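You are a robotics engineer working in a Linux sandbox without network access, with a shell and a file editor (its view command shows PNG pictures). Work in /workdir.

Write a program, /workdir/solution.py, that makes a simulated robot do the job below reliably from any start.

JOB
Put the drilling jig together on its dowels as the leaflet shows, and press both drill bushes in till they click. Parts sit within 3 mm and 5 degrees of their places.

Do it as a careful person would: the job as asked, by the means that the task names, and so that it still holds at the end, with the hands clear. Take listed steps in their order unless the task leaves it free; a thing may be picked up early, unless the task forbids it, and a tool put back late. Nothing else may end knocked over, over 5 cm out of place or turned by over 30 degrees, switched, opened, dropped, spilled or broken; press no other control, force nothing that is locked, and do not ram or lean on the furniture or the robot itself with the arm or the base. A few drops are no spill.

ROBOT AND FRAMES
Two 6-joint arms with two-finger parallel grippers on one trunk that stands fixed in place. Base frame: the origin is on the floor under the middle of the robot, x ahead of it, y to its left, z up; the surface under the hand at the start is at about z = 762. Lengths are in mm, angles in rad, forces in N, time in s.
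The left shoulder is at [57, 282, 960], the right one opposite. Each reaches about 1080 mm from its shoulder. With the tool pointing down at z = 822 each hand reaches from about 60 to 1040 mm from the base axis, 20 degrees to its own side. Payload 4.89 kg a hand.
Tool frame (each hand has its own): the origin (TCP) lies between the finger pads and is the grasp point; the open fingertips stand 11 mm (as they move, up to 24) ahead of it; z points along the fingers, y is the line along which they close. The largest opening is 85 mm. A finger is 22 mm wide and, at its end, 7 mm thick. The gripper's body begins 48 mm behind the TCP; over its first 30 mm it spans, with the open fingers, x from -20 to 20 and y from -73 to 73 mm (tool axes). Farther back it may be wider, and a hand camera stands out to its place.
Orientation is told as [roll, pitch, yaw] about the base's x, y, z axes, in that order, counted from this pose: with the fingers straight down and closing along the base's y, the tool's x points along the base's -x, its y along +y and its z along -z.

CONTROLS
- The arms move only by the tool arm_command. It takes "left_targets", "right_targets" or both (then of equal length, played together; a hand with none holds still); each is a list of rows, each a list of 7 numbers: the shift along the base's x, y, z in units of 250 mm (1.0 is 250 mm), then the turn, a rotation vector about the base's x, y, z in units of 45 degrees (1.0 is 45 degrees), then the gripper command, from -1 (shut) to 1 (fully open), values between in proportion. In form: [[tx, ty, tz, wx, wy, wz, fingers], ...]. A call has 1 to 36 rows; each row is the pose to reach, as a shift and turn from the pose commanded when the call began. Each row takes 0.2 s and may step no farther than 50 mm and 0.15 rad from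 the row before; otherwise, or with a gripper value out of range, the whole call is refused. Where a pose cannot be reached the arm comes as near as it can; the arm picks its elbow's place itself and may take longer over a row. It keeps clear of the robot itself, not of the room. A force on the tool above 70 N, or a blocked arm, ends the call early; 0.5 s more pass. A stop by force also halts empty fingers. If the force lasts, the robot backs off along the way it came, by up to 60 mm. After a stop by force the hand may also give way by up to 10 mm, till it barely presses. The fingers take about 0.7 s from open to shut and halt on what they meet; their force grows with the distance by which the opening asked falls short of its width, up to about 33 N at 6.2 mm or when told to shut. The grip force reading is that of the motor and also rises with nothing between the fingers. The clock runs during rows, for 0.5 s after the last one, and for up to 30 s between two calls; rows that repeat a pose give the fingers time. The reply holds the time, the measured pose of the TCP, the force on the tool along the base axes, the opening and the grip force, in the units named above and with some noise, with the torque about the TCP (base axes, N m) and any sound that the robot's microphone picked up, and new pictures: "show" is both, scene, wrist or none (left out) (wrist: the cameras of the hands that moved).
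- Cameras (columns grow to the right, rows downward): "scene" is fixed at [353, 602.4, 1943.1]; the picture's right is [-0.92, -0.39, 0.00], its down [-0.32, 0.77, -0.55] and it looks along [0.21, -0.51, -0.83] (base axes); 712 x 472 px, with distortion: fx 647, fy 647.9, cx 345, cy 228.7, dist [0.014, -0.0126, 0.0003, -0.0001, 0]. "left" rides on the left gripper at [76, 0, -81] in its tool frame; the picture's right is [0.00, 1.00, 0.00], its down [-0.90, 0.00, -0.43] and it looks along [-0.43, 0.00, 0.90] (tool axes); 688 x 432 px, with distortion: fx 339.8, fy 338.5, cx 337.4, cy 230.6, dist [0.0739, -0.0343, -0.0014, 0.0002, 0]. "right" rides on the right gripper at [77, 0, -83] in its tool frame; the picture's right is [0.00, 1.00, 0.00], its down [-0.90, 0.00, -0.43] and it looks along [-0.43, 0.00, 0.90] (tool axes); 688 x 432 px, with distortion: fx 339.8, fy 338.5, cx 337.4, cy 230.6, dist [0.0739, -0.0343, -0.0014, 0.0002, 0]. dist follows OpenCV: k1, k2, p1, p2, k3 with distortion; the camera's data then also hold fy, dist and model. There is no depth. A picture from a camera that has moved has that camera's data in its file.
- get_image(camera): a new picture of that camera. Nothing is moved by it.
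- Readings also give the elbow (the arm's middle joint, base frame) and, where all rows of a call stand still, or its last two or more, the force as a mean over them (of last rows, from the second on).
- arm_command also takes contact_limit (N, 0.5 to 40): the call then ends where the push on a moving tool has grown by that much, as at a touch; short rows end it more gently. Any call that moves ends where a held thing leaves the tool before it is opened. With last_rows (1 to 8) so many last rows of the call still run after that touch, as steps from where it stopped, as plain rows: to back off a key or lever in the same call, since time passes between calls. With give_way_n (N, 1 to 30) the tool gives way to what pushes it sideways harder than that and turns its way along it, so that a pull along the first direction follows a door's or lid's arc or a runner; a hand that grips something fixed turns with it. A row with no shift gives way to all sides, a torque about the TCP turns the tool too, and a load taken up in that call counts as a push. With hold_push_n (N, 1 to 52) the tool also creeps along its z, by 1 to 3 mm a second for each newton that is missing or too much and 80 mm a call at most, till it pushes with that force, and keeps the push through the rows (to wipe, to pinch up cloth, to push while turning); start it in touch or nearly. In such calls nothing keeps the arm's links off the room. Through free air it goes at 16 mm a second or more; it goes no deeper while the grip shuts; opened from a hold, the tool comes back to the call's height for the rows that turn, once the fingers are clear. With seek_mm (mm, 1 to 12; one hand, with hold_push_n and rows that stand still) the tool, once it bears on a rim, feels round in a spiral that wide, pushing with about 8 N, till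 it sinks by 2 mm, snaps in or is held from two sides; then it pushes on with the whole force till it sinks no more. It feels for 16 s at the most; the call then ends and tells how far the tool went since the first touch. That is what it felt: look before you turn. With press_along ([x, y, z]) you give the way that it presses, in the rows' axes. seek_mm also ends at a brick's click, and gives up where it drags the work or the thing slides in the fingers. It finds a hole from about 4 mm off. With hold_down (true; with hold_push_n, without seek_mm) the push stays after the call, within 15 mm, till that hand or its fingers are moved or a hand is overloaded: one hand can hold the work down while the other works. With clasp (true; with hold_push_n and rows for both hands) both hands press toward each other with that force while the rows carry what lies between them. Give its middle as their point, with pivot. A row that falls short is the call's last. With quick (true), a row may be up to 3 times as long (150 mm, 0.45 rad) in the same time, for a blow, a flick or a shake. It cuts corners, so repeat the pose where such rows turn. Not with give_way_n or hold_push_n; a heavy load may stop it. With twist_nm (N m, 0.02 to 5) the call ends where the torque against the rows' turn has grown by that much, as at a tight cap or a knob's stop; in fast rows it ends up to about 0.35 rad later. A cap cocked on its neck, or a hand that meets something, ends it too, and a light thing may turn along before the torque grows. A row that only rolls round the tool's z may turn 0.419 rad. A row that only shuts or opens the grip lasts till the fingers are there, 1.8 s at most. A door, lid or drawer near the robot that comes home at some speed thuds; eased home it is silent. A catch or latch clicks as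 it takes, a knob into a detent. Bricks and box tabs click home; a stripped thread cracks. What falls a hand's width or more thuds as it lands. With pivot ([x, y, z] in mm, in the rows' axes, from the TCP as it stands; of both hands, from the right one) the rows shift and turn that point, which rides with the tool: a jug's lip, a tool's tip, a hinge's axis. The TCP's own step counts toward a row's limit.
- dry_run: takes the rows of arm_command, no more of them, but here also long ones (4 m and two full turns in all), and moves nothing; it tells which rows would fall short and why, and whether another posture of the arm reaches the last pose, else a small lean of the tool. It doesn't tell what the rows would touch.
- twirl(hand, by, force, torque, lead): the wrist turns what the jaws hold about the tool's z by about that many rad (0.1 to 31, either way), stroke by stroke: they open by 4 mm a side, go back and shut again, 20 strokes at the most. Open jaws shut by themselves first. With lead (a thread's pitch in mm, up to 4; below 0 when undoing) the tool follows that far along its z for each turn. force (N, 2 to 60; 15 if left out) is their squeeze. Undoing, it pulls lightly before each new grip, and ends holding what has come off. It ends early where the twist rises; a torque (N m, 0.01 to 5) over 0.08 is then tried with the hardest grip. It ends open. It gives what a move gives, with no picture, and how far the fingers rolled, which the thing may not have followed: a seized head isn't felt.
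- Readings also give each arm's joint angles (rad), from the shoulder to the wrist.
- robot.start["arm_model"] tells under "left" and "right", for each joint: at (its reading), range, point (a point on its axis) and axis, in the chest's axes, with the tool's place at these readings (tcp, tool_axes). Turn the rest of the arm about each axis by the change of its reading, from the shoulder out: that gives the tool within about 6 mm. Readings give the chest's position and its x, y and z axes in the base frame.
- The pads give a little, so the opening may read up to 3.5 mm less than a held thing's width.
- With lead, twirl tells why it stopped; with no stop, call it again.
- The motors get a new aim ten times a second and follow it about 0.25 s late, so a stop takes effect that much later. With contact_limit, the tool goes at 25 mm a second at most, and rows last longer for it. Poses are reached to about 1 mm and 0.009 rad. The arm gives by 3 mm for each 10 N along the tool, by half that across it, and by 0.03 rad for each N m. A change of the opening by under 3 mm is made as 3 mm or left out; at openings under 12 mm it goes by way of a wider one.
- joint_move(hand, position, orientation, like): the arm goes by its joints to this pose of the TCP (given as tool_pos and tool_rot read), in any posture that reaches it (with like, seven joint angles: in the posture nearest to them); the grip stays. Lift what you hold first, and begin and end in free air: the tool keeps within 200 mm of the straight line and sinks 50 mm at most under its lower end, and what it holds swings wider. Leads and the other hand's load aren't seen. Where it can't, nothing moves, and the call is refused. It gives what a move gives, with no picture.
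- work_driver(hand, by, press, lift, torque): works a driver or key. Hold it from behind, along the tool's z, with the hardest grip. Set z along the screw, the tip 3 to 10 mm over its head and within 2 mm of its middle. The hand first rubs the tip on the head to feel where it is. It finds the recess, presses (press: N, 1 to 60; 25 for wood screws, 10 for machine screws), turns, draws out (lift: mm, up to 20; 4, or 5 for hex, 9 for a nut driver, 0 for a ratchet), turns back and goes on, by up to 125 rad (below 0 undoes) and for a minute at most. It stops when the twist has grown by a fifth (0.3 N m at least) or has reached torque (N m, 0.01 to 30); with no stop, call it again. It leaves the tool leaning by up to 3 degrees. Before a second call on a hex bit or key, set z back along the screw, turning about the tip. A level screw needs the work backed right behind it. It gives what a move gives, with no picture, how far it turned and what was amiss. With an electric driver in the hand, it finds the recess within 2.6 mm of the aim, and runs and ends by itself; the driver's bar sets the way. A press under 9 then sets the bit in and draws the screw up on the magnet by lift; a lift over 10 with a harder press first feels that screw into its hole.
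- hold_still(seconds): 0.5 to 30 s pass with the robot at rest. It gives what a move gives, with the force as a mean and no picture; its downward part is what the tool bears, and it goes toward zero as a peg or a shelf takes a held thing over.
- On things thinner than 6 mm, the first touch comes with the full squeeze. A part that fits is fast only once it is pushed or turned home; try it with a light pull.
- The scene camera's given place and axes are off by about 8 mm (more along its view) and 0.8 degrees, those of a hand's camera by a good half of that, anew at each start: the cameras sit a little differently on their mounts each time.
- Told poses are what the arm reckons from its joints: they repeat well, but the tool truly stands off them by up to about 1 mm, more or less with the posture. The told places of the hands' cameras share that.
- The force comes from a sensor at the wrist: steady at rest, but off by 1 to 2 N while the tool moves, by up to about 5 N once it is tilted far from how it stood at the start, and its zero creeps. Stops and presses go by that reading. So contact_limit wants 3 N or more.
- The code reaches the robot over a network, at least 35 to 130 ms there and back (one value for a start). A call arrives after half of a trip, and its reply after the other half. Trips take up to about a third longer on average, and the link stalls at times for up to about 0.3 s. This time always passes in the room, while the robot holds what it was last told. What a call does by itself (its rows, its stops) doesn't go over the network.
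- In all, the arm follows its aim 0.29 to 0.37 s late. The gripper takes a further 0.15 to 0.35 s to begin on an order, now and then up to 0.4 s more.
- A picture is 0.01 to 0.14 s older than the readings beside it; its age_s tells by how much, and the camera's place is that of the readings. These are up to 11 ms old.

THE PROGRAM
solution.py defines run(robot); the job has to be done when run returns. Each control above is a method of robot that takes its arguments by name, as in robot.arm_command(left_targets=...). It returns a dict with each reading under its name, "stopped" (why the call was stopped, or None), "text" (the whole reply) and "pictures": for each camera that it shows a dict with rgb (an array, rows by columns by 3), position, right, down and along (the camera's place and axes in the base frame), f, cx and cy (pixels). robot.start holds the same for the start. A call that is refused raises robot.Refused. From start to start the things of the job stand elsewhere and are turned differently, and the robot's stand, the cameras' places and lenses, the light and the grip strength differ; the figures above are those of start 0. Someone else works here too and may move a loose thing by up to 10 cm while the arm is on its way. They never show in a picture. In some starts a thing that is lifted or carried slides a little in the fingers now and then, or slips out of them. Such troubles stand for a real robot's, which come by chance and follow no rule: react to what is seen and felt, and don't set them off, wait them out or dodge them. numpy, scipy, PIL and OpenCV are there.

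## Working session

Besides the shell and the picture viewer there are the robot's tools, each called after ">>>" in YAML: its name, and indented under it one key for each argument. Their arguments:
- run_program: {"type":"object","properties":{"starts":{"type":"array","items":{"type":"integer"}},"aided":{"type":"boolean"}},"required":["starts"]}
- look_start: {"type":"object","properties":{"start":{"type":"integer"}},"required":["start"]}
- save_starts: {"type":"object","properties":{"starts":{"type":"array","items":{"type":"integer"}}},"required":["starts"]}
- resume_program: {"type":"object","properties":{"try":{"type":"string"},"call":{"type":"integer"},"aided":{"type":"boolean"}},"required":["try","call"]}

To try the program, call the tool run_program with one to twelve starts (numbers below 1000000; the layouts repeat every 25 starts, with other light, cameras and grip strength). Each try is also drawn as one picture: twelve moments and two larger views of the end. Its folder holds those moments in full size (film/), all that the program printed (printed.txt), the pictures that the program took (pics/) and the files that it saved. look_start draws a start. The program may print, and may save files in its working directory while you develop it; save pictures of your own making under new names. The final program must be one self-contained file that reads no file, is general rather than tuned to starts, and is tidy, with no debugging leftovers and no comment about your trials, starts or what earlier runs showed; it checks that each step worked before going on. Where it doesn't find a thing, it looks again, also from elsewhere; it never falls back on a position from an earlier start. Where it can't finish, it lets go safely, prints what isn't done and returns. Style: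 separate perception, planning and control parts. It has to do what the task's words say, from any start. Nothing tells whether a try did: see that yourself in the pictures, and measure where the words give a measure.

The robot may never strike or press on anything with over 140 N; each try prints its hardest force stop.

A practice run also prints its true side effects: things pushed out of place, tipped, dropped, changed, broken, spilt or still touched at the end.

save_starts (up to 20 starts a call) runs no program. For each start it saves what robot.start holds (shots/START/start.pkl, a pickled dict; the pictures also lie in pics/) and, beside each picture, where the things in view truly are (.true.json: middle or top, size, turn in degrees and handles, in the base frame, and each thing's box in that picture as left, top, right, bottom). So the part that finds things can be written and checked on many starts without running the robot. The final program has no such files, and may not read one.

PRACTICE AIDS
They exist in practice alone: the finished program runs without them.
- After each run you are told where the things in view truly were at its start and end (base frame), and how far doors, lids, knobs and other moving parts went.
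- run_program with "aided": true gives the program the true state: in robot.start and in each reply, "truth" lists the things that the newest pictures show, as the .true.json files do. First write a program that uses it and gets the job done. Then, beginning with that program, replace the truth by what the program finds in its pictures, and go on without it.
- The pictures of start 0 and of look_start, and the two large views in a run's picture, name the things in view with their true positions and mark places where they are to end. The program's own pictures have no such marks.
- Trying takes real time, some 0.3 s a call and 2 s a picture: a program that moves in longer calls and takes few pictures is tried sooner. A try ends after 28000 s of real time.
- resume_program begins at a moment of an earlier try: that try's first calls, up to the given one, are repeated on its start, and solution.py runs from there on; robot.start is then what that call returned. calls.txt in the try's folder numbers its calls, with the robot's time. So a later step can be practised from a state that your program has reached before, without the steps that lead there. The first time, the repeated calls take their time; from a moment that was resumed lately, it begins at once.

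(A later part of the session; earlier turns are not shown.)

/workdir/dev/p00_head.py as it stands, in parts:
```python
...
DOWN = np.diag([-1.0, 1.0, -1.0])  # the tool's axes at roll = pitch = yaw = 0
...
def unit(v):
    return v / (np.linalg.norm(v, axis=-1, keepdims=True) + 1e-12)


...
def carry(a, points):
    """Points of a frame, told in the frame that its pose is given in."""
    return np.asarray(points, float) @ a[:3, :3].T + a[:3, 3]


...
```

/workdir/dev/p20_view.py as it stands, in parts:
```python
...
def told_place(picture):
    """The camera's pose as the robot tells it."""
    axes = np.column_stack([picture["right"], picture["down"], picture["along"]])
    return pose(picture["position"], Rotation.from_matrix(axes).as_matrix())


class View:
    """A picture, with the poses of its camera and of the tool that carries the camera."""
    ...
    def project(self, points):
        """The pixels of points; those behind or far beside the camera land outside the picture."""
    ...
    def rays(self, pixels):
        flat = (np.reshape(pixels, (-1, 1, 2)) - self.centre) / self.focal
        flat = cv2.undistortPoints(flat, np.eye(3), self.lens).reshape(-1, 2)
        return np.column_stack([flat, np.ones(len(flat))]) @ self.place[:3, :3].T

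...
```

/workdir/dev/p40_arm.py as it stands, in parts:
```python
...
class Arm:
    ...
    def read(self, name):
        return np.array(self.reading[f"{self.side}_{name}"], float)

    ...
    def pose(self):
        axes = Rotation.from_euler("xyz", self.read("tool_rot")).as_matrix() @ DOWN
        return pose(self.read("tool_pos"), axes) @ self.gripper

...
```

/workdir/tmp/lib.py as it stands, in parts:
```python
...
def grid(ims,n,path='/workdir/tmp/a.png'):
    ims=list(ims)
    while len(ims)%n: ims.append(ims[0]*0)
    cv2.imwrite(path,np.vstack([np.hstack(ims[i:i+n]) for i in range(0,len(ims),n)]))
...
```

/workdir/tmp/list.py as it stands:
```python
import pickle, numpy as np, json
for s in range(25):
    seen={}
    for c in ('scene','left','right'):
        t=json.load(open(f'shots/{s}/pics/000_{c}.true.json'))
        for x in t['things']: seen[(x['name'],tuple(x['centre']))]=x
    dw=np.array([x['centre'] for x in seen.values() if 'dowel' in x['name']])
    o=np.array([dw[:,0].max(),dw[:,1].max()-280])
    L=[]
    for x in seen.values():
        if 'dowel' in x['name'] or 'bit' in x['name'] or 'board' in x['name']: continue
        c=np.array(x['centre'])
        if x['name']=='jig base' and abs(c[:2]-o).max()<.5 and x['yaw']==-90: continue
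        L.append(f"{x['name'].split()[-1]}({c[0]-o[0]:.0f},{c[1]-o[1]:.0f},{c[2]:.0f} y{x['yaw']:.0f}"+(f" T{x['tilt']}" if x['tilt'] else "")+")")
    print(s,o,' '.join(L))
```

```bash
cd /workdir; python tmp/list.py; python -c "
import json
t=json.load(open('shots/5/pics/000_scene.true.json'))
print(t.keys())
for x in t['things']: print(x)
"
```

```text
0 [715. -70.] pad(-127,-107,781 y20 T17) pad(-18,-280,784 y142) fence(150,20,789 y-90) guide(81,298,789 y119) stop(98,0,789 y-90) bridge(143,-225,780 y0) bush(-20,-212,784 y81) bush(75,-338,772 y2 T90)
1 [715. -70.] pad(-42,-319,781 y-158 T22) pad(0,-197,784 y175) fence(150,20,789 y-90) guide(-150,153,775 y86 T90) stop(98,0,789 y-90) bridge(183,-297,780 y179) bush(62,-319,773 y28 T4) bush(149,-143,784 y163)
2 [815.  30.] pad(97,-129,784 y-101) pad(-128,-275,778 y89 T28) fence(150,20,789 y-90) guide(130,300,789 y-74) stop(45,-221,789 y36) bridge(167,-276,780 y125) bush(-39,-208,784 y144) bush(-101,-79,784 y36)
3 [ 815. -120.] pad(197,-291,780 y-118 T19) pad(4,-194,784 y95) fence(125,-186,789 y96) guide(142,175,789 y-107) stop(-128,85,786 y131 T14) bridge(-102,-129,780 y5) bush(-162,-207,772 y-51 T180) bush(-41,-221,784 y95)
4 [715.  30.] pad(7,-203,784 y103) pad(63,-245,784 y-90) fence(150,20,789 y-90) guide(163,249,789 y-169) stop(61,-346,775 y176 T90) bridge(131,-161,780 y92) bush(143,-307,784 y118) bush(86,-88,784 y64)
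5 [765. -70.] pad(-18,-282,784 y-23) pad(80,-305,784 y-95) fence(150,20,789 y-90) guide(89,298,789 y-132) stop(98,0,789 y-90) bridge(90,-203,780 y180) bush(138,-326,772 y1 T90) bush(-110,-159,784 y110)
6 [715. -70.] pad(-5,-245,784 y-90) pad(148,-140,784 y172) fence(149,47,789 y-91) guide(120,233,789 y149) stop(-130,-145,785 y119 T16) bridge(188,-309,780 y160 T25) bush(73,-301,784 y106) bush(112,-245,784 y-71)
7 [765. -20.] pad(-2,-267,784 y11) pad(21,-193,784 y-117) fence(150,20,789 y-90) guide(63,280,789 y82) stop(98,0,789 y-90) bridge(143,-225,780 y0) bush(-127,-5,772 y100 T75) bush(89,-115,784 y162)
8 [715. -20.] pad(145,-169,784 y163) pad(131,-106,784 y180) fence(148,84,789 y-90) guide(98,270,789 y-170) stop(-107,-128,789 y-100) bridge(164,-275,780 y75) bush(-128,23,772 y52 T76) bush(81,-223,784 y-71)
9 [765. -20.] pad(61,-216,784 y-161) pad(58,-302,784 y-137) fence(150,20,789 y-90) guide(103,269,789 y2) stop(92,138,789 y-83) bridge(144,-172,780 y-170) bush(-103,-178,784 y96) bush(-109,-58,784 y47)
10 [815.  80.] pad(-123,-139,782 y-163 T19) pad(64,-205,784 y122) fence(150,20,789 y-90) guide(95,225,789 y-90) stop(155,265,789 y-61) bridge(143,-225,780 y0) bush(76,-351,772 y-172 T180) bush(-49,-305,785 y88)
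11 [715. -20.] pad(-12,-202,784 y21) pad(47,-302,784 y-84) fence(150,20,789 y-90) guide(137,302,789 y155) stop(-125,-82,787 y5 T13) bridge(120,-151,780 y-95) bush(-124,-5,773 y86 T4) bush(-100,-181,784 y67)
12 [765. -70.] pad(-6,-203,784 y-178) pad(-126,-51,779 y88 T35) fence(150,20,789 y-90) guide(166,272,789 y15) stop(83,2,789 y-90) bridge(181,-287,780 y83) bush(-84,33,784 y-155) bush(-36,-261,784 y-135)
13 [865. -70.] pad(-128,-187,781 y-166 T16) pad(84,-322,781 y145 T18) fence(150,20,789 y-90) guide(121,267,789 y17) stop(-129,-35,786 y47 T14) bridge(195,-281,778 y111 T11) bush(-17,-183,784 y-88) bush(75,-226,784 y166)
14 [765.  30.] pad(-23,-318,782 y82 T20) pad(-106,-141,784 y-180) fence(150,20,789 y-90) guide(89,255,789 y11) stop(105,-27,789 y-85) bridge(130,-265,780 y-42) bush(-97,15,784 y-35) bush(-107,-215,784 y163)
15 [715.  30.] pad(74,-242,784 y-109) pad(-124,-195,781 y-76 T25) fence(157,80,789 y92) guide(90,299,789 y-124) stop(-96,136,789 y-104) bridge(192,-288,779 y75 T12) bush(-110,-265,784 y101) bush(-70,-275,787 y-90)
16 [715. -70.] pad(-14,-243,784 y-63) pad(63,-245,784 y-90) fence(150,20,789 y-90) guide(76,269,789 y-127) stop(-104,-39,789 y-106) bridge(153,-281,780 y26) bush(-30,-353,772 y-55 T180) bush(84,-86,784 y-151)
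17 [715. -20.] pad(-125,-86,781 y-115 T20) pad(66,-197,784 y-111) fence(150,20,789 y-90) guide(96,292,789 y-177) stop(129,212,789 y84) bridge(183,-290,780 y-105) bush(-124,-235,773 y-27 T4) bush(168,-194,784 y87)
18 [815. -20.] pad(-27,-203,784 y-95) pad(-92,16,784 y82) fence(150,20,789 y-90) guide(150,305,789 y163) stop(164,212,789 y-102) bridge(143,-225,780 y0) bush(119,-302,784 y-64) bush(-127,-138,772 y99 T75)
19 [815. -20.] pad(88,-187,784 y-173) pad(71,-275,784 y-67) fence(-150,135,775 y-88 T90) guide(115,230,789 y-149) stop(140,117,789 y138) bridge(178,-315,779 y-160 T12) bush(106,-120,784 y-18) bush(146,-235,784 y-69)
20 [ 715. -120.] pad(-107,-85,784 y-139) pad(56,-208,784 y-85) fence(133,-32,789 y82) guide(149,286,789 y-14) stop(-112,175,789 y-71) bridge(160,-320,778 y-47 T11) bush(15,-286,784 y162) bush(11,-180,784 y103)
21 [715.  30.] pad(128,-242,784 y-111) pad(-128,-294,781 y156 T16) fence(150,20,789 y-90) guide(111,241,789 y-68) stop(98,0,789 y-90) bridge(127,-149,780 y86) bush(-103,-8,784 y172) bush(154,-308,784 y-20)
22 [815.  30.] pad(1,-321,779 y-1 T33) pad(132,-171,784 y71) fence(150,20,789 y-90) guide(140,281,789 y24) stop(98,-47,789 y-76) bridge(157,-285,780 y38) bush(40,-172,784 y-27) bush(-100,-25,784 y167)
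23 [865. -70.] pad(-9,-269,784 y83) pad(-103,-148,784 y55) fence(122,-38,789 y93) guide(-98,91,789 y89) stop(108,244,789 y130) bridge(94,-250,780 y28) bush(-109,-309,784 y36) bush(-109,-12,784 y76)
24 [765. -20.] pad(5,-201,784 y93) pad(63,-245,784 y-90) fence(150,20,789 y-90) guide(-107,-20,789 y84) stop(141,231,789 y126) bridge(143,-225,780 y0) bush(156,-299,784 y-177) bush(175,-148,784 y4)
dict_keys(['time_s', 'things'])
{'name': 'backing pad', 'centre': [747.0, -352.0, 784.0], 'size': [60.0, 34.0, 20.0], 'yaw': -23.0, 'tilt': 0, 'foot_top_z': [774.0, 794.0], 'box': [365, 393, 415, 426]}
{'name': 'backing pad', 'centre': [845.0, -375.0, 784.0], 'size': [60.0, 34.0, 20.0], 'yaw': -95.0, 'tilt': 0, 'foot_top_z': [774.0, 794.0], 'box': [439, 370, 485, 421]}
{'name': 'long dowel', 'centre': [710.0, 210.0, 804.0], 'size': [10.0, 10.0, 60.0], 'yaw': -90.0, 'tilt': 0, 'foot_top_z': [774.0, 834.0], 'box': [223, 174, 231, 194]}
{'name': 'long dowel', 'centre': [710.0, 168.0, 804.0], 'size': [10.0, 10.0, 60.0], 'yaw': -90.0, 'tilt': 0, 'foot_top_z': [774.0, 834.0], 'box': [230, 185, 238, 205]}
{'name': 'long dowel', 'centre': [710.0, 126.0, 804.0], 'size': [10.0, 10.0, 60.0], 'yaw': -90.0, 'tilt': 0, 'foot_top_z': [774.0, 834.0], 'box': [237, 196, 246, 218]}
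{'name': 'long dowel', 'centre': [765.0, 210.0, 804.0], 'size': [10.0, 10.0, 60.0], 'yaw': -90.0, 'tilt': 0, 'foot_top_z': [774.0, 834.0], 'box': [251, 167, 258, 187]}
{'name': 'long dowel', 'centre': [765.0, 168.0, 804.0], 'size': [10.0, 10.0, 60.0], 'yaw': -90.0, 'tilt': 0, 'foot_top_z': [774.0, 834.0], 'box': [258, 178, 266, 198]}
{'name': 'long dowel', 'centre': [765.0, 126.0, 804.0], 'size': [10.0, 10.0, 60.0], 'yaw': -90.0, 'tilt': 0, 'foot_top_z': [774.0, 834.0], 'box': [266, 189, 273, 210]}
{'name': 'long fence', 'centre': [915.0, -50.0, 789.0], 'size': [240.0, 26.0, 30.0], 'yaw': -90.0, 'tilt': 0, 'foot_top_z': [774.0, 804.0], 'box': [349, 196, 430, 291]}
{'name': 'short guide', 'centre': [854.0, 228.0, 789.0], 'size': [140.0, 26.0, 30.0], 'yaw': -132.0, 'tilt': 0, 'foot_top_z': [774.0, 804.0], 'box': [275, 148, 310, 198]}
{'name': 'end stop', 'centre': [863.0, -70.0, 789.0], 'size': [91.0, 26.0, 30.0], 'yaw': -90.0, 'tilt': 0, 'foot_top_z': [774.0, 804.0], 'box': [347, 232, 386, 280]}
{'name': 'bush bridge', 'centre': [855.0, -273.0, 780.0], 'size': [58.0, 91.0, 12.0], 'yaw': 180.0, 'tilt': 0, 'foot_top_z': [774.0, 786.0], 'box': [394, 313, 459, 373]}
{'name': 'drill bush', 'centre': [903.0, -396.0, 772.0], 'size': [22.0, 21.0, 21.0], 'yaw': 1.0, 'tilt': 90, 'foot_top_z': [759.0, 786.0], 'box': [496, 386, 516, 407]}
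{'name': 'drill bush', 'centre': [655.0, -229.0, 784.0], 'size': [22.0, 21.0, 21.0], 'yaw': 110.0, 'tilt': 0, 'foot_top_z': [774.0, 795.0], 'box': [280, 356, 296, 376]}
{'name': 'jig base', 'centre': [765.0, -70.0, 786.0], 'size': [290.0, 110.0, 24.0], 'yaw': -90.0, 'tilt': 0, 'foot_top_z': [774.0, 798.0], 'box': [251, 213, 386, 347]}
{'name': 'drilling jig board', 'centre': [800.0, -70.0, 778.0], 'size': [620.0, 300.0, 32.0], 'yaw': -90.0, 'tilt': 0, 'foot_top_z': [762.0, 794.0], 'box': [196, 165, 524, 467]}
```

View /workdir/start0/pics/000_scene.png

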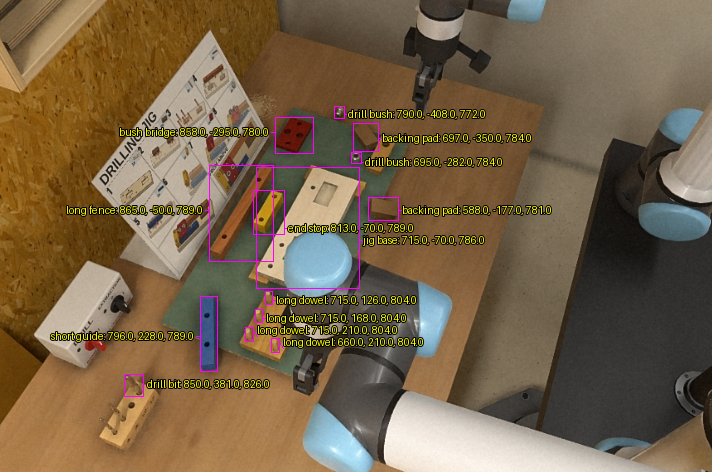

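```bash
cd /workdir; ls runs/006_start25 runs/006_start25/pics runs/004_start7/pics; ls pics; ls shots/5 shots/5/pics
```

```text
runs/004_start7/pics:
000_left.json
000_left.png
000_right.json
000_right.png
000_scene.json
000_scene.png
001_left.json
001_left.png
012_right.json
012_right.png
015_right.json
015_right.png
019_right.json
019_right.png
022_right.json
022_right.png
026_right.json
026_right.png
029_right.json
029_right.png
033_right.json
033_right.png
037_right.json
037_right.png
041_right.json
041_right.png
044_right.json
044_right.png
048_right.json
048_right.png
052_right.json
052_right.png
055_right.json
055_right.png
059_right.json
059_right.png
065_left.json
065_left.png
069_left.json
069_left.png
072_left.json
072_left.png
076_left.json
076_left.png
079_left.json
079_left.png
083_left.json
083_left.png
086_left.json
086_left.png
090_left.json
090_left.png
094_left.json
094_left.png
097_left.json
097_left.png
101_left.json
101_left.png
105_left.json
105_left.png
108_left.json
108_left.png
112_left.json
112_left.png

runs/006_start25:
calls.txt
film
film.png
log.txt
pics
printed.txt
solution.py
views.pkl

runs/006_start25/pics:
000_left.json
000_left.png
000_right.json
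000_right.png
000_scene.json
000_scene.png
005_left.json
005_left.png
008_left.json
008_left.png
012_left.json
012_left.png
016_left.json
016_left.png
022_right.json
022_right.png
025_right.json
025_right.png
029_right.json
029_right.png
033_right.json
033_right.png
058_right.json
058_right.png
066_right.json
066_right.png
079_right.json
079_right.png
084_left.json
084_left.png
092_left.json
092_left.png
122_left.json
122_left.png
129_left.json
129_left.png
141_left.json
141_left.png
148_left.json
148_left.png
160_left.json
160_left.png
167_left.json
167_left.png
182_left.json
182_left.png
189_left.json
189_left.png
203_left.json
203_left.png
210_left.json
210_left.png
219_left.json
219_left.png
shots/5:
pics
start.pkl

shots/5/pics:
000_left.json
000_left.png
000_left.true.json
000_right.json
000_right.png
000_right.true.json
000_scene.json
000_scene.png
000_scene.true.json
```

```bash
cd /workdir; python -c "
import cv2,numpy as np,glob
fs=sorted(glob.glob('runs/004_start7/pics/0[1-5]*_right.png'))
print(fs)
ims=[cv2.imread(f)[::-1,::-1] for f in fs[4:13]]
cv2.imwrite('tmp/a.png',np.vstack([np.hstack(ims[i:i+3]) for i in range(0,9,3)]))
"; cat dev/e2.py; cat runs/006_start25/printed.txt | tail -30
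```

```text
['runs/004_start7/pics/012_right.png', 'runs/004_start7/pics/015_right.png', 'runs/004_start7/pics/019_right.png', 'runs/004_start7/pics/022_right.png', 'runs/004_start7/pics/026_right.png', 'runs/004_start7/pics/029_right.png', 'runs/004_start7/pics/033_right.png', 'runs/004_start7/pics/037_right.png', 'runs/004_start7/pics/041_right.png', 'runs/004_start7/pics/044_right.png', 'runs/004_start7/pics/048_right.png', 'runs/004_start7/pics/052_right.png', 'runs/004_start7/pics/055_right.png', 'runs/004_start7/pics/059_right.png']
def run(robot):
    L=Arm(robot,'left'); R=Arm(robot,'right')
    shots=[]
    base=[t for t in robot.start['truth'] if t['name']=='long dowel']
    o=np.array([max(t['centre'][0] for t in base),max(t['centre'][1] for t in base)-280,0])
    def snap(a,tag=''):
        h=robot.hold_still(seconds=0.5)
        r=robot.get_image(camera=a.side)
        shots.append(dict(side=a.side,pic=dict(r['pictures'][a.side]),pos=h[a.side+'_tool_pos'],rot=h[a.side+'_tool_rot'],gap=h[a.side+'_finger_gap'],q=h[a.side+'_joint angles'],tag=tag,o=o))
        print('   still',h[a.side+'_tool_pos'],h[a.side+'_tool_rot'],h[a.side+'_finger_gap'], np.round(r['pictures'][a.side]['position'],2))
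        return r
    print(robot.get_image(camera='left').keys())
    print(robot.hold_still(seconds=0.5)['text'])
    for i in range(4):
        h=robot.hold_still(seconds=0.5); print(h['left_tool_pos'],h['left_tool_rot'],h['left_contact_force'],h['left_joint angles'])
    for A,B,sg in ((R,L,-1),(L,R,1)):
        B.go([450,-sg*450,1100],ori(0))
        for p,yaw,pitch,g in (([30,0,920],0,0,1),([30,60,870],0,0,0),([30,-60,870],0,0,-1),([0,60,860],0,0,-0.76),([0,30,930],sg*60,0,1),([0,30,900],sg*110,0,1),([0,30,900],sg*110,25,1),([0,30,930],0,0,1),([0,30,930],-sg*70,0,1),([0,30,900],-sg*150,0,1),([0,30,900],-sg*150,30,1),([0,30,930],-sg*70,0,1),([0,30,930],0,-25,1),([-40,30,900],0,30,1)):
            A.go(o+p,ori(yaw,pitch),g); snap(A)
        A.go(o+[-40,30,1000],ori(0))
    pickle.dump(shots,open('shots.pkl','wb'))
```

View /workdir/tmp/a.png

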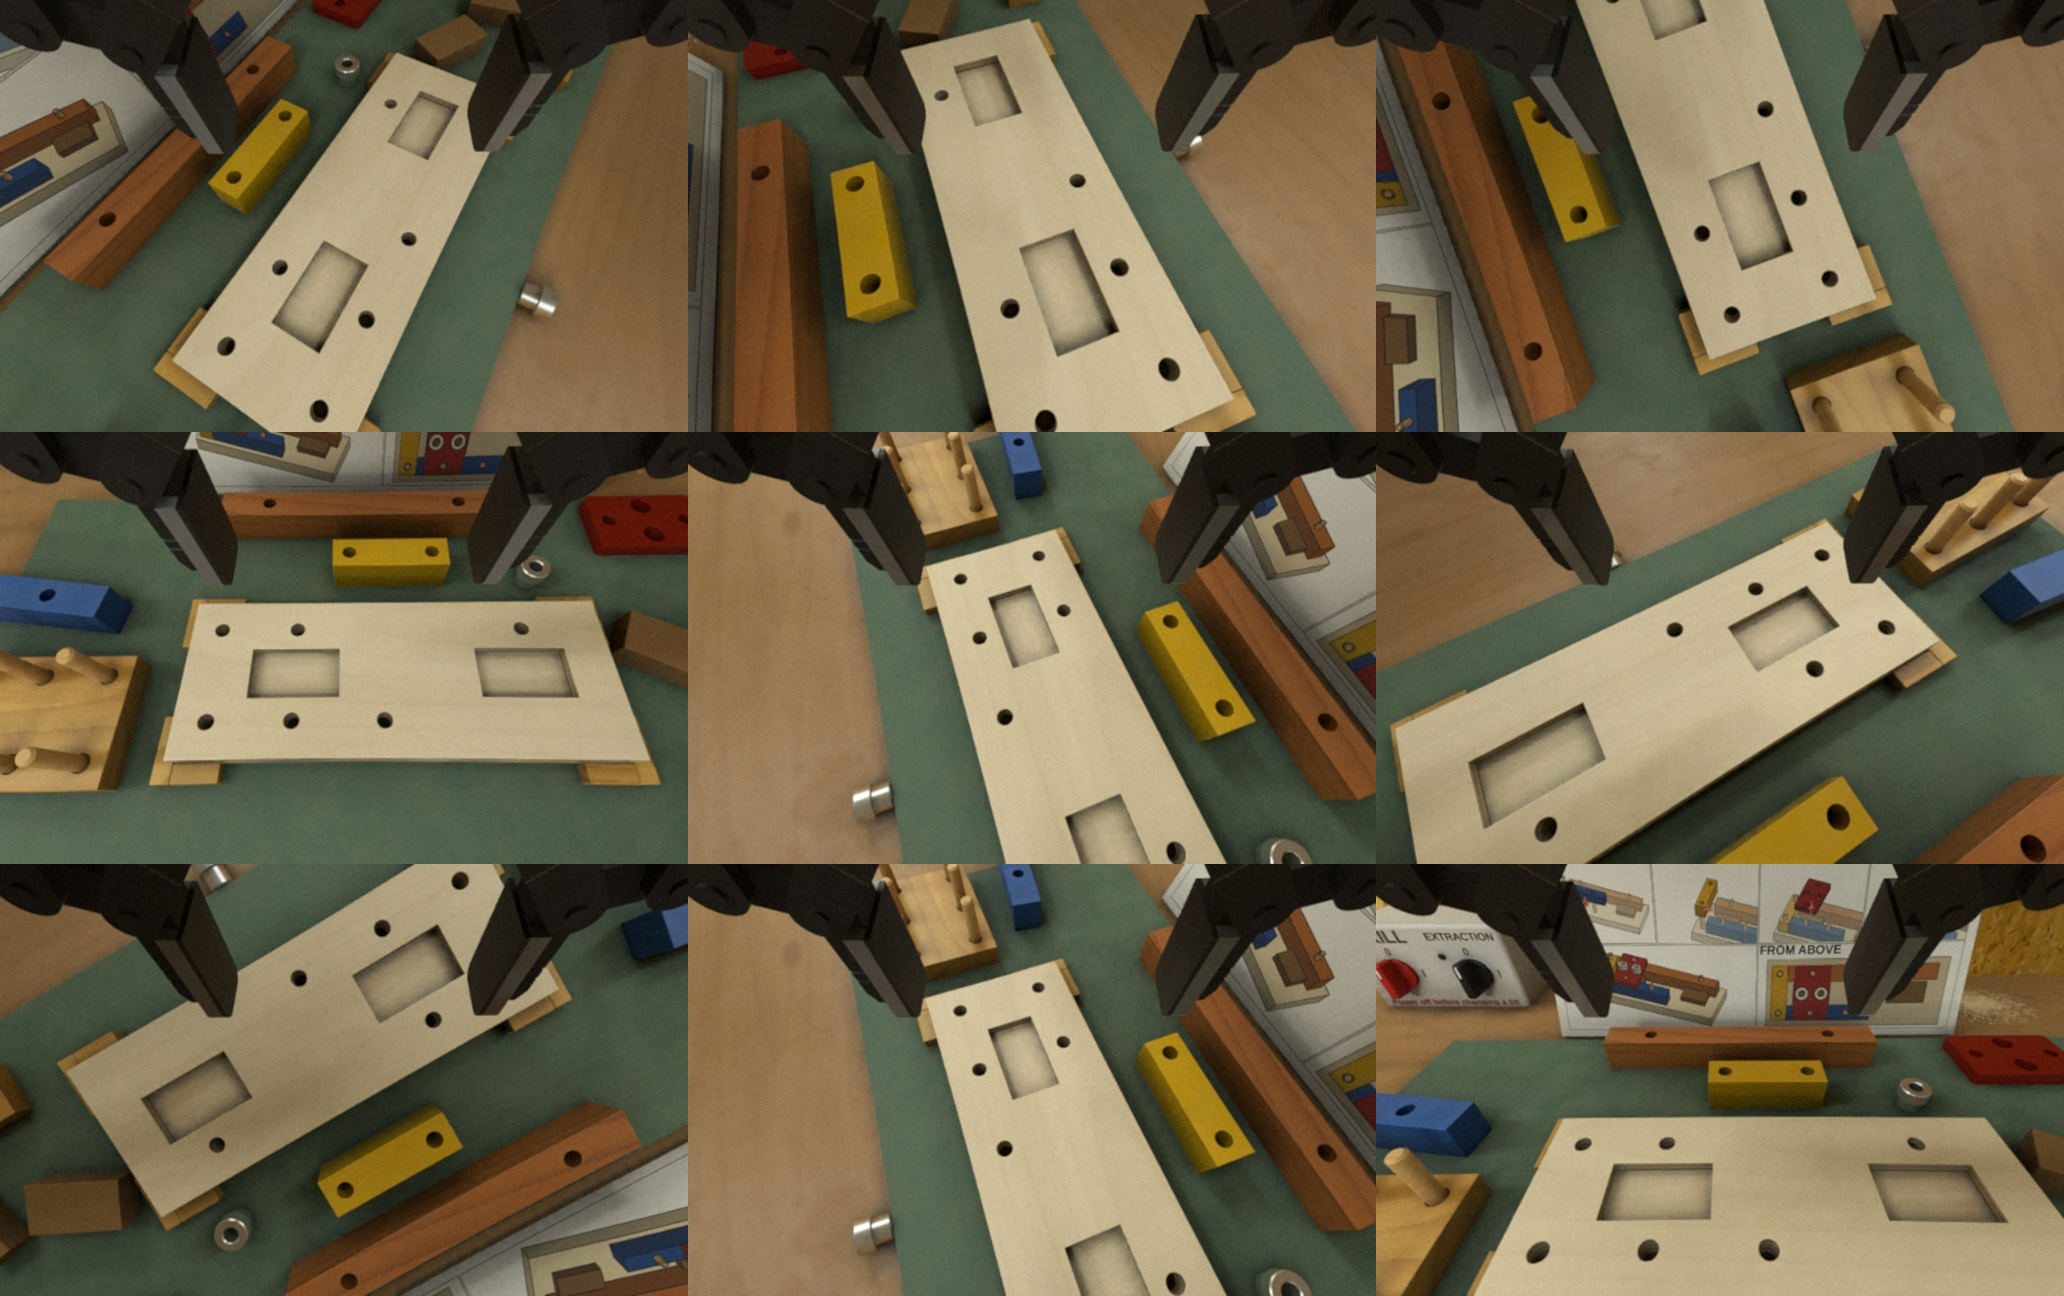

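```bash
cd /workdir; python -c "
import cv2,numpy as np,glob,json
S=[0,3,6,10,13,17,20,22,23]
ims=[cv2.imread(f'shots/{s}/pics/000_scene.png') for s in S]
for s,i in zip(S,ims): print(s,i.shape,json.load(open(f'shots/{s}/pics/000_scene.json'))['position'])
ims=[cv2.resize(i,(640,424)) for i in ims]
cv2.imwrite('tmp/a.png',np.vstack([np.hstack(ims[i:i+3]) for i in range(0,9,3)]))
"; ls -l --time-style=full-iso runs/004_start0/printed.txt runs/004_start7/printed.txt runs/004_start0/pics/000_left.png runs/004_start7/pics/000_left.png runs/004_start0/pics/112_left.png runs/004_start7/pics/112_left.png
```

```text
0 (472, 712, 3) [353.0, 602.4, 1943.1]
3 (472, 712, 3) [585.2, -738.1, 1562.5]
6 (472, 712, 3) [519.3, 634.0, 1421.0]
10 (472, 712, 3) [479.3, -452.5, 1603.9]
13 (472, 712, 3) [644.7, 502.3, 1691.0]
17 (472, 712, 3) [375.8, -35.3, 1822.5]
20 (472, 712, 3) [457.2, -72.5, 1847.4]
22 (472, 712, 3) [435.7, 921.2, 1763.2]
23 (472, 712, 3) [578.4, 587.4, 1456.1]
-rw-r--r-- 1 agent agent 404090 1970-01-01 00:00:00.000000000 +0000 runs/004_start0/pics/000_left.png
-rw-r--r-- 1 agent agent   6821 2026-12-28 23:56:35.639203657 +0000 runs/004_start0/printed.txt
-rw-r--r-- 1 agent agent 290609 1970-01-01 00:00:00.000000000 +0000 runs/004_start7/pics/000_left.png
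-rw-r--r-- 1 agent agent 278726 1970-01-01 00:00:00.000000000 +0000 runs/004_start7/pics/112_left.png
-rw-r--r-- 1 agent agent   6815 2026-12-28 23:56:37.661303843 +0000 runs/004_start7/printed.txtls: cannot access 'runs/004_start0/pics/112_left.png': No such file or directory
```

View /workdir/tmp/a.png

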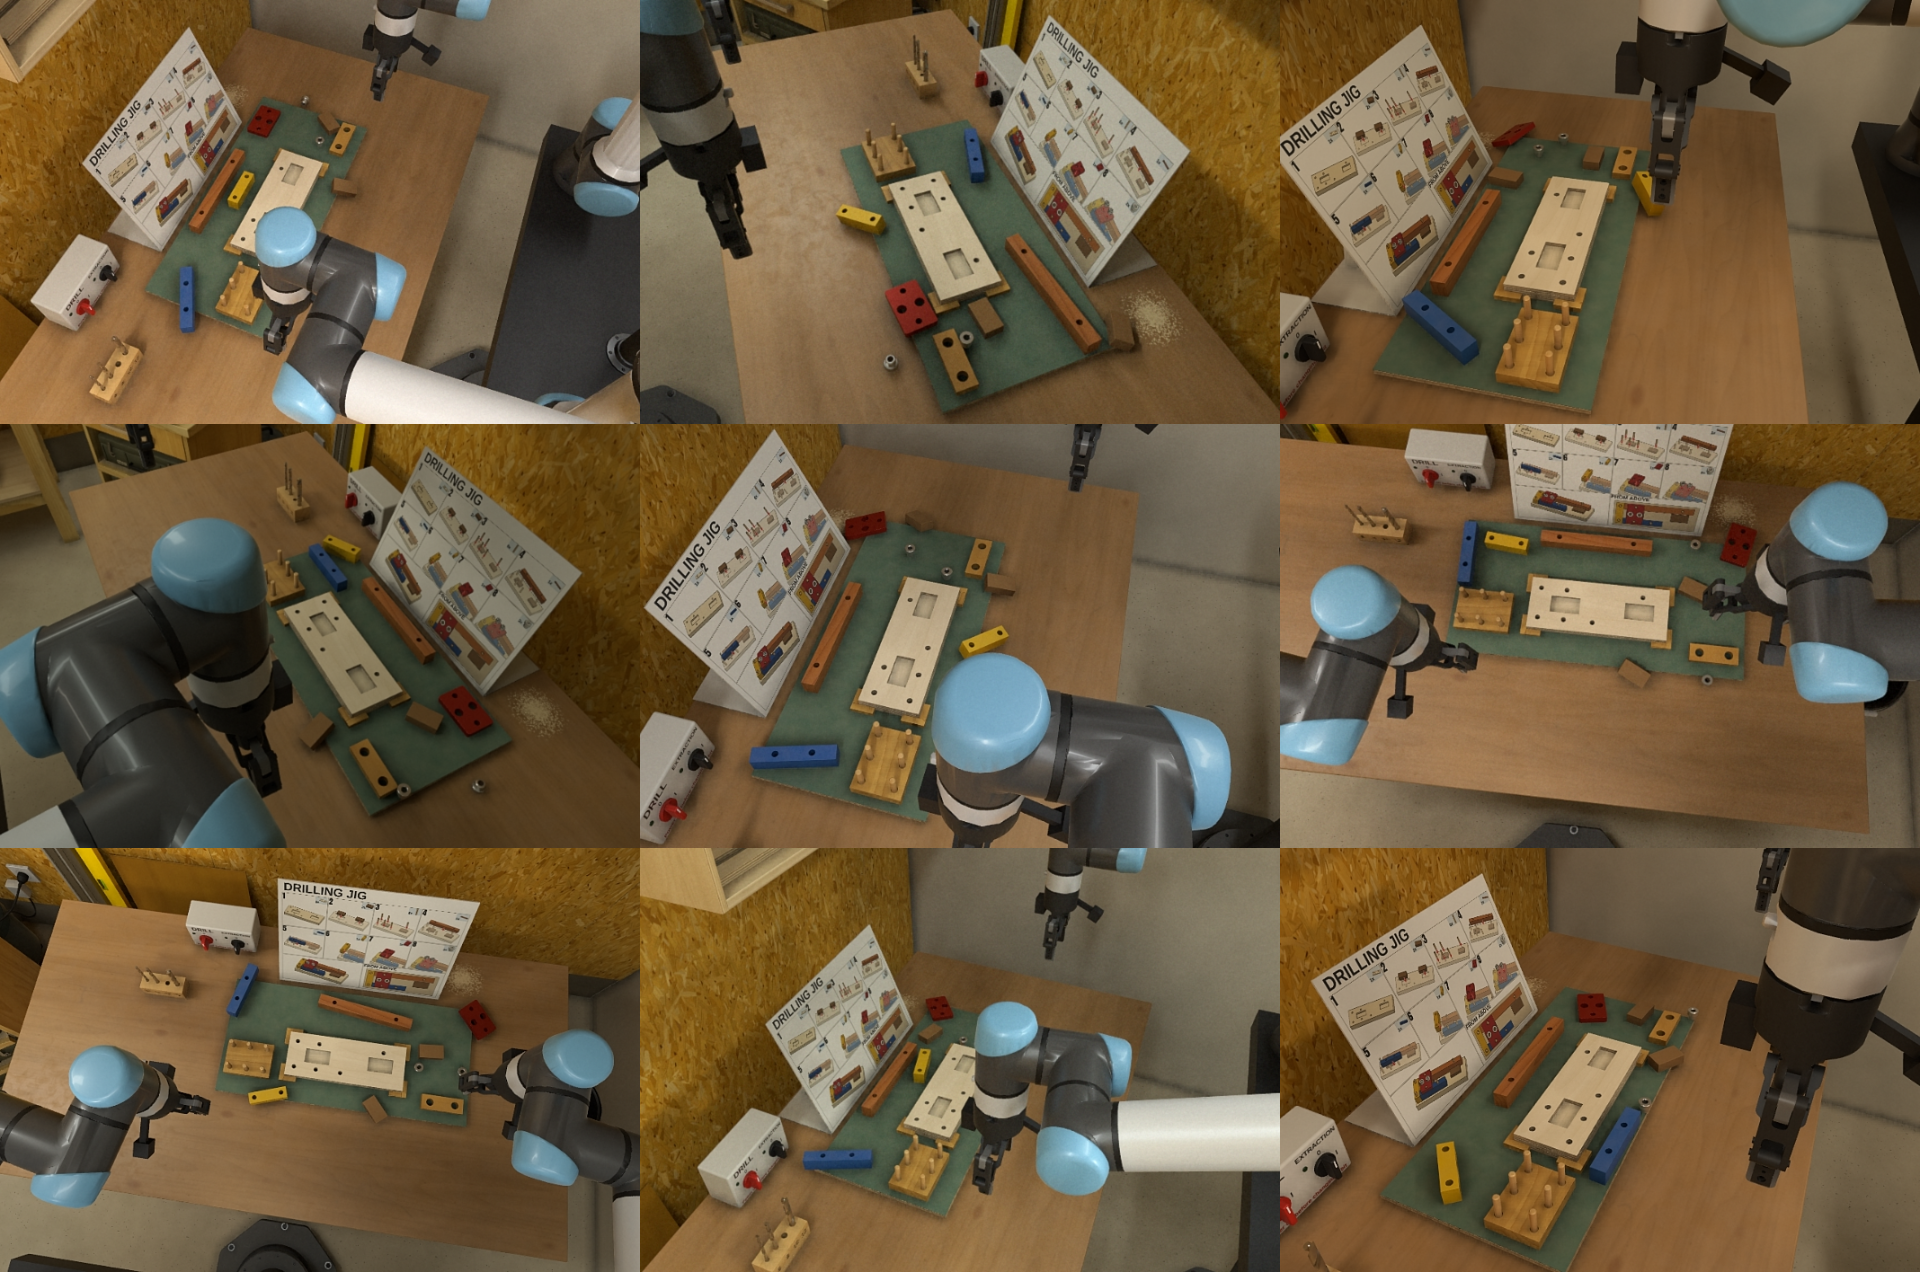

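```bash
cd /workdir; cat > tmp/m3.py <<'E'
exec(open('/workdir/tmp/lib.py').read())
def sv(s):
    st=pickle.load(open(f'/workdir/shots/{s}/start.pkl','rb')); p=st['pictures']['scene']
    return View(p,told_place(p)),st
O={0:(715,-70,798),22:(815,30,798)}
A=np.zeros((3,3));b=np.zeros(3)
for s,px in ((0,(16,90)),(22,(85*712/640,64*472/424))):
    v,_=sv(s); d=unit(v.rays(np.array(px,float))[0]); M=np.eye(3)-np.outer(d,d); A+=M; b+=M@(v.eye-O[s])
print('cabinet corner',np.linalg.solve(A,b))
ims=[]
for s,side in ((6,'right'),(3,'left'),(22,'right'),(22,'left'),(17,'left'),(20,'left')):
    v,st=sv(s)
    T=pose(st[side+'_tool_pos'],Rotation.from_euler('xyz',st[side+'_tool_rot']).as_matrix()@DOWN)
    im=(255*np.clip(v.rgb[:,:,::-1]/255.,0,1)**.6).astype(np.uint8); k=3
    im=cv2.resize(im,None,fx=k,fy=k,interpolation=cv2.INTER_CUBIC)
    for x in range(-100,121,20):
        for z in range(-200,21,20):
            u=(v.project(carry(T,(x,0,z)))*k).astype(int); cv2.circle(im,tuple(u),3 if x%100==0 and z%100==0 else 2,(0,0,255) if x%100==0 and z%100==0 else (0,255,0),-1)
    c=(v.project(carry(T,(0,0,-90)))*k).astype(int)+1000; im=cv2.copyMakeBorder(im,1000,1000,1000,1000,0)
    ims.append(im[c[1]-330:c[1]+330,c[0]-330:c[0]+330])
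grid(ims,3)
E
python tmp/m3.py
```

```text
cabinet corner [267.645 262.111 529.885]
```

View /workdir/tmp/a.png

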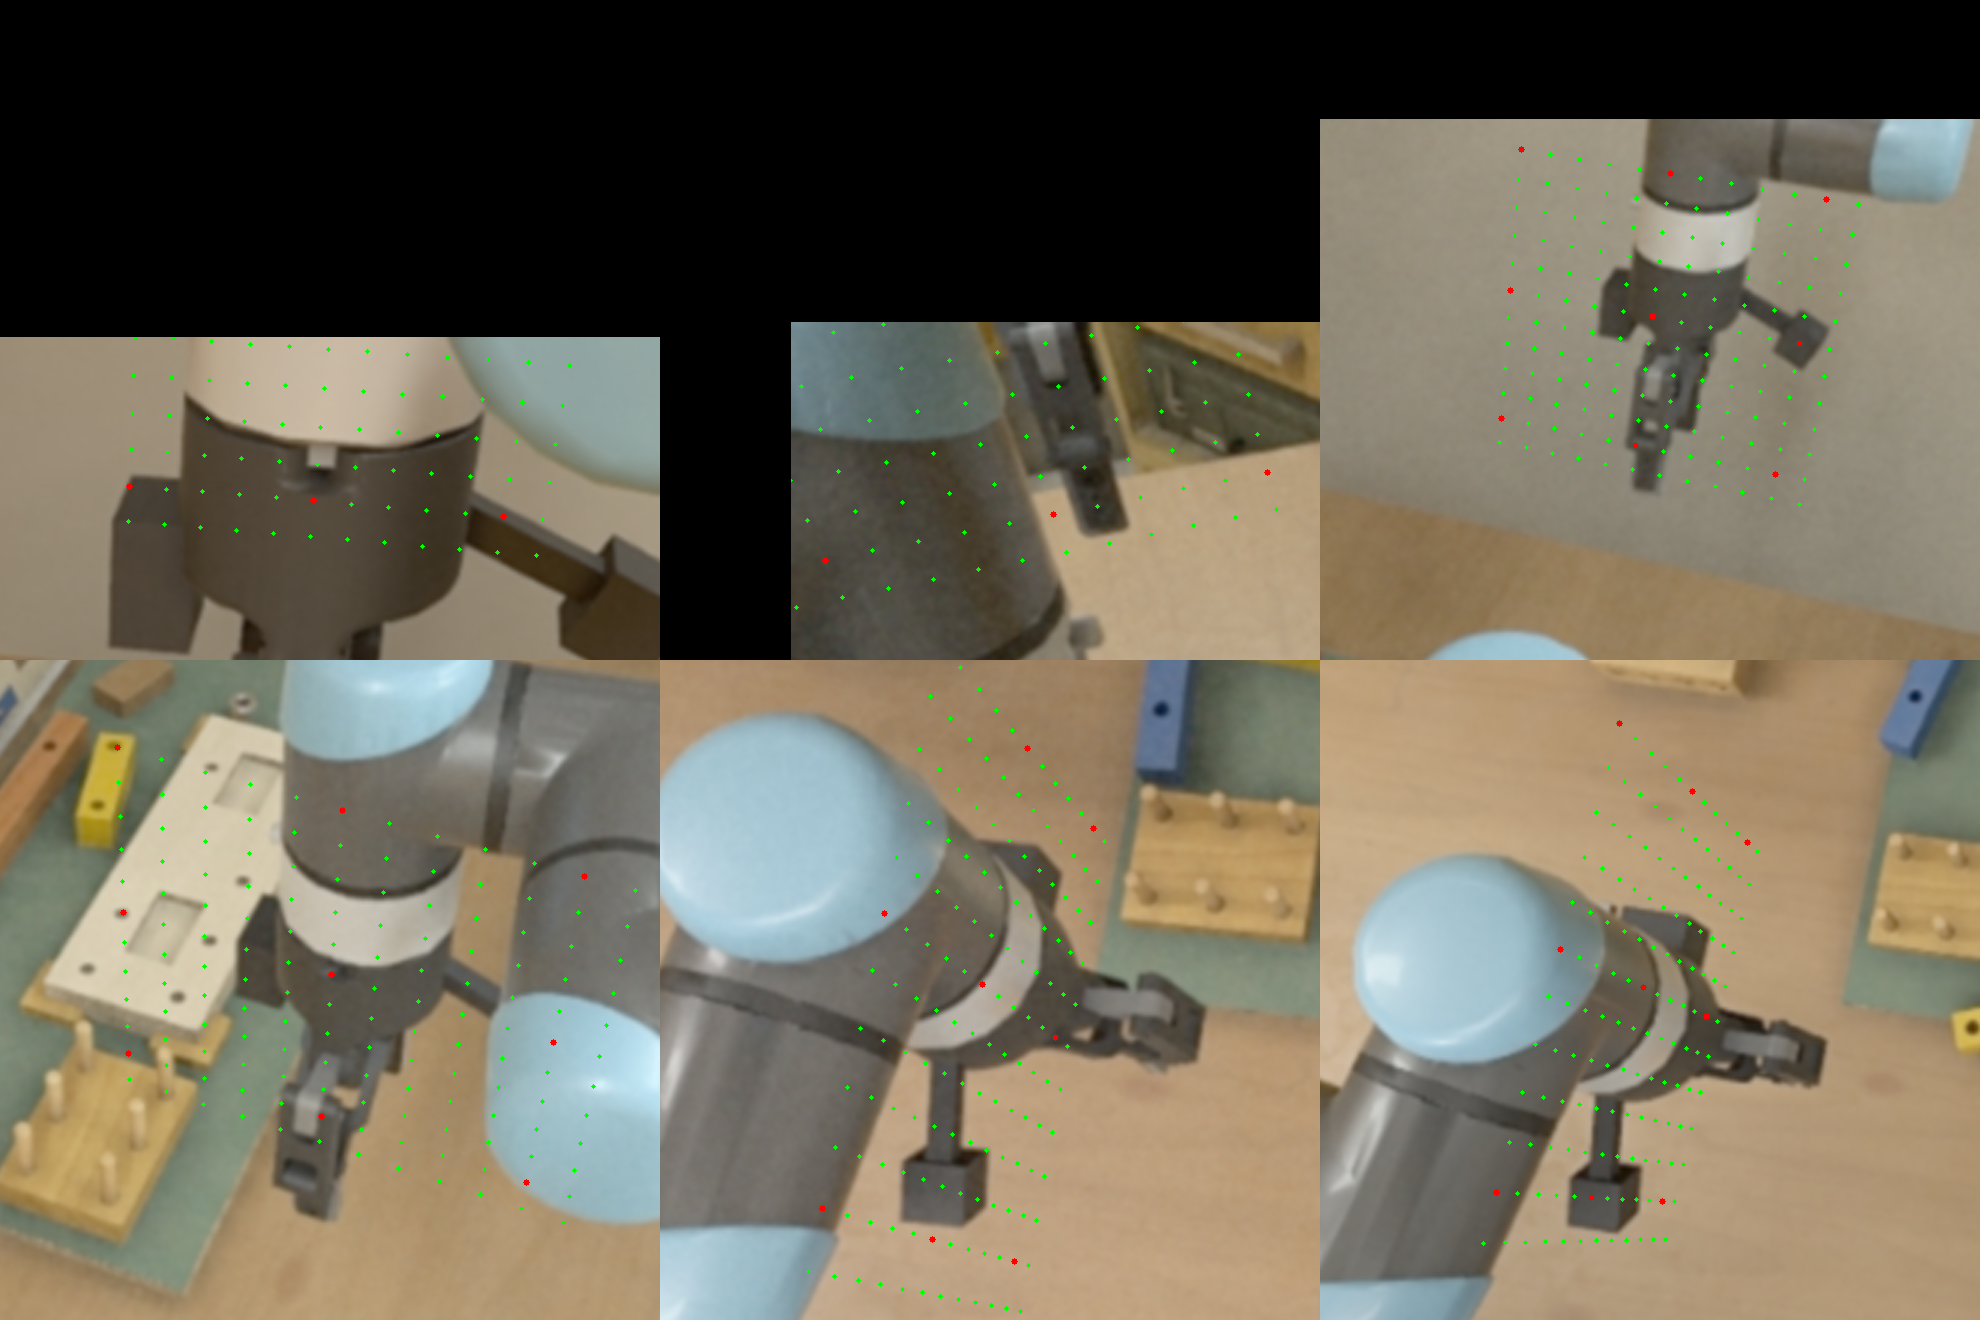

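```bash
cd /workdir; cut -c1-420 runs/006_start25/log.txt | sed -n '17,130p'
```

```text
small (0, 0, -2) [ 0.   0.1 -2. ]
small (0, 0, -2) [ 0.1  0.1 -2.3]
small (0, 0, 2) [-0.3 -0.   2.3]
small (0, 0, 2) [ 0.3 -0.1  2. ]
pick fit [ 0.38 -0.24 -0.1 ] 0.7335434928630643
  inhand d [-0.46  0.07  3.01] [-0.    0.68  0.02] 0.83 61
   align left [-0.26  0.38  0.18] [-0.2   0.14 -0.02]
   align left [ 0.54 -0.22  0.08] [-0.2   0.14 -0.02]
   align left [-0.26  0.48  0.48] [-0.2   0.14 -0.02]
   align left [-0.26 -0.72 -0.42] [-0.2   0.14 -0.02]
   touch t 96.3 part [1.06 1.76 1.42] F [ 0.6 -0.3  2.1] M [0.11 0.11 0.  ] ["stopped in row 5 (right hand): the force on the tool changed by as much as was asked; the commanded pose now lies on the row's line, as far along as the tool got"]
   seek t 113.7 part [-1.54 -0.45  1.03] F [9.7 4.1 3.7] M [ 0.17 -0.12  0.1 ] ['the right tool went since the first touch: [-2.3, -1.8, -0.3]']
   rest t 114.7 part [-1.54 -0.49  1.03] F [9.7 4.  3.9] M [ 0.15 -0.1   0.08] []
  truth [('backing pad', array([-2., 68.,  2.]), 0)]
DOWEL 0
pick fit [-2.14 -1.07 -0.05] 0.7828393127541138
  inhand d [-0.39 -0.09 -0.19] [ 0.01 -0.43  0.  ] 0.81 44
   align left [0.26 0.7  0.26] [ 0.4   0.17 -0.16]
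   align left [ 0.36 -0.8  -0.54] [ 0.4   0.17 -0.05]
   align left [-0.14 -0.2   0.36] [ 0.4   0.17 -0.16]
   align left [-0.34 -0.2   0.06] [ 0.4   0.17 -0.16]
   step t 148.0 part [ 0.32  0.43 17.24] F [-0.6  0.   0.2] M [ 0.   -0.08  0.  ] []
   step t 148.9 part [ 0.16  0.13 16.04] F [-0.4 -0.2  1.9] M [0.02 0.05 0.  ] []
   step t 149.8 part [ 0.22  0.13 16.03] F [-0.7  0.   6. ] M [0.04 0.06 0.  ] []
   step t 150.8 part [ 0.02  0.13 14.93] F [-0.9 -0.1  7.9] M [0.05 0.06 0.01] []
   step t 151.7 part [ 0.02  0.03 12.63] F [-0.4  0.1  8. ] M [0.04 0.16 0.  ] []
   step t 152.7 part [ 0.29 -0.17 11.93] F [-0.9  0.3 11. ] M [0.08 0.14 0.01] []
   step t 153.6 part [ 0.19 -0.17 11.83] F [-1.8  0.5 14.9] M [0.13 0.14 0.01] []
   step t 154.6 part [ 0.39  0.03 10.33] F [-2.2  1.  16. ] M [0.07 0.05 0.  ] []
   step t 155.5 part [ 0.52 -0.14  7.94] F [-1.8  1.6 15.6] M [-0.03  0.03  0.01] []
   step t 156.5 part [ 0.96 -0.04  6.84] F [-1.7  1.6 15.7] M [-0.01  0.11  0.  ] []
   step t 157.4 part [ 0.76 -0.14  4.54] F [-1.5  2.2 15.4] M [-0.08  0.16 -0.01] []
   step t 158.4 part [ 0.93 -0.24  3.74] F [-3.1  2.1 17.6] M [0.03 0.05 0.01] []
   step t 159.3 part [ 1.26 -0.28  2.34] F [-1.8  3.8 19.6] M [ 0.06  0.08 -0.01] []
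   step t 160.2 part [ 1.12 -0.14 -0.06] F [-0.7  1.8 17.9] M [ 0.04 -0.09  0.  ] []
   step t 161.2 part [ 1.   -0.04 -1.96] F [-3.1  2.5 19.7] M [0.02 0.06 0.  ] []
   step t 162.1 part [ 1.13 -0.14 -3.96] F [ 0.1  1.7 21. ] M [0.03 0.   0.  ] []
   back t 163.1 part [ 1.13 -0.14 -3.96] F [ 1.3  0.7 12.3] M [ 0.01 -0.09 -0.01] []
  truth [('long dowel', array([ 32., -91.,  14.]), 2)]
DOWEL 1
pick fit [-2.4  -0.96 -0.06] 0.6849647940630035
  inhand d [-0.59  0.38 -0.09] [ 0.04 -0.54  0.  ] 0.89 45
   align left [-0.34  0.06  0.22] [-0.2  -0.07 -0.25]
   align left [ 0.66 -0.14 -0.38] [-0.2  -0.07 -0.25]
   align left [-0.04  0.56  0.31] [-0.08 -0.06 -0.25]
   align left [-0.14 -0.84  0.22] [-0.2  -0.07 -0.25]
   limit t 188.2 part [ 1.96 -0.05  1.19] F [ 0.1  2.  22.1] M [0.08 0.13 0.01] []
  truth [('long dowel', array([32., 69., 23.]), 3)]
DOWEL 2
pick fit [-2.37 -1.18 -0.06] 0.8132132518474532
  inhand d [-0.59  0.13 -0.33] [ 0.   -0.63  0.  ] 0.86 44
   align left [-0.24  0.22  0.21] [ 0.06  0.54 -0.14]
   align left [-0.24  0.22 -0.59] [ 0.06  0.54 -0.14]
   align left [0.06 0.02 0.01] [ 0.06  0.54 -0.14]
   align left [-0.04  0.32  0.11] [ 0.06  0.54 -0.14]
   limit t 212.1 part [ 2.61 -0.62  0.89] F [-2.  -0.3 21. ] M [0.04 0.16 0.  ] []
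  truth []
DOWEL 3
pick fit [-2.44 -1.04 -0.07] 0.7610029579324133
  inhand d [-0.62  0.19 -0.19] [ 0.01 -0.48  0.  ] 0.85 44
   align left [ 0.41 -0.14  0.18] [0.32 0.21 0.26]
   align left [-0.39  0.66 -0.12] [0.32 0.21 0.26]
   align left [ 0.41 -0.24 -0.22] [0.32 0.21 0.26]
   align left [-0.09 -0.54  0.08] [0.32 0.21 0.26]
   touch t 235.7 part [ 0.31  2.61 18.22] F [ 0.1 -0.1  0.7] M [ 0.01 -0.02  0.01] ["stopped in row 4 (left hand): the force on the tool changed by as much as was asked; the commanded pose now lies on the row's line, as far along as the tool got"]
   seek t 246.2 part [  0.04   0.13 -19.08] F [-1.   0.4  2.2] M [-0.01 -0.03  0.  ] ['the left tool went since the first touch: [-0.5, -2.3, -37.2]', 'stopped in row 5 (left hand): it sank and bears again, or is held from two sides; the commanded pose is now the measured one']
   rest t 247.2 part [  0.04   0.13 -19.08] F [0.1 0.  0.5] M [0.04 0.02 0.01] []
  truth [('long dowel', array([-34.,   9.,  14.]), 0)]
DOWEL 4
pick fit [-2.47 -1.06 -0.06] 0.8096540560167319
  inhand d [-0.66  0.47 -0.5 ] [-0.   -0.48 -0.  ] 0.86 45
   align left [ 0.36  0.19 -0.6 ] [ 0.4   0.14 -0.11]
   align left [-0.44 -0.41  0.2 ] [ 0.4   0.14 -0.11]
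   align left [0.46 0.29 0.4 ] [ 0.4   0.14 -0.11]
   align left [-0.24 -0.51 -0.6 ] [ 0.4   0.14 -0.11]
   touch t 270.2 part [ 0.01  0.37 16.4 ] F [-0.7 -0.5  0.7] M [-0.05 -0.06  0.  ] ["stopped in row 4 (left hand): the force on the tool changed by as much as was asked; the commanded pose now lies on the row's line, as far along as the tool got"]
   push t 273.4 part [ 1.41  0.1  -9.  ] F [-1.2  1.4 23.7] M [ 0.08  0.03 -0.01] []
   rest t 274.5 part [ 1.51  0.1  -9.1 ] F [-1.3  1.4 23.8] M [0.05 0.   0.  ] []
  truth [('long dowel', array([-34.,  68.,  14.]), 0)]
DOWEL 5
pick fit [-2.29 -1.07 -0.05] 0.6368350004333263
  inhand d [-0.59 -0.65 -0.19] [-0.02 -0.61 -0.  ] 0.82 45
   align left [-0.17  0.12 -0.04] [ 0.05 -0.07 -0.11]
   align left [-0.27 -0.08  0.66] [ 0.05 -0.07 -0.11]
   align left [1.23 0.12 0.16] [ 0.05 -0.07 -0.11]
   align left [-0.67  0.02 -0.14] [ 0.05 -0.07 -0.11]
   limit t 299.4 part [ 0.19 -0.53 -0.86] F [-1.7  0.6 20.7] M [-0.12  0.05  0.  ] []
  truth [('long dowel', array([-34., 123.,  14.]), 2)]
```

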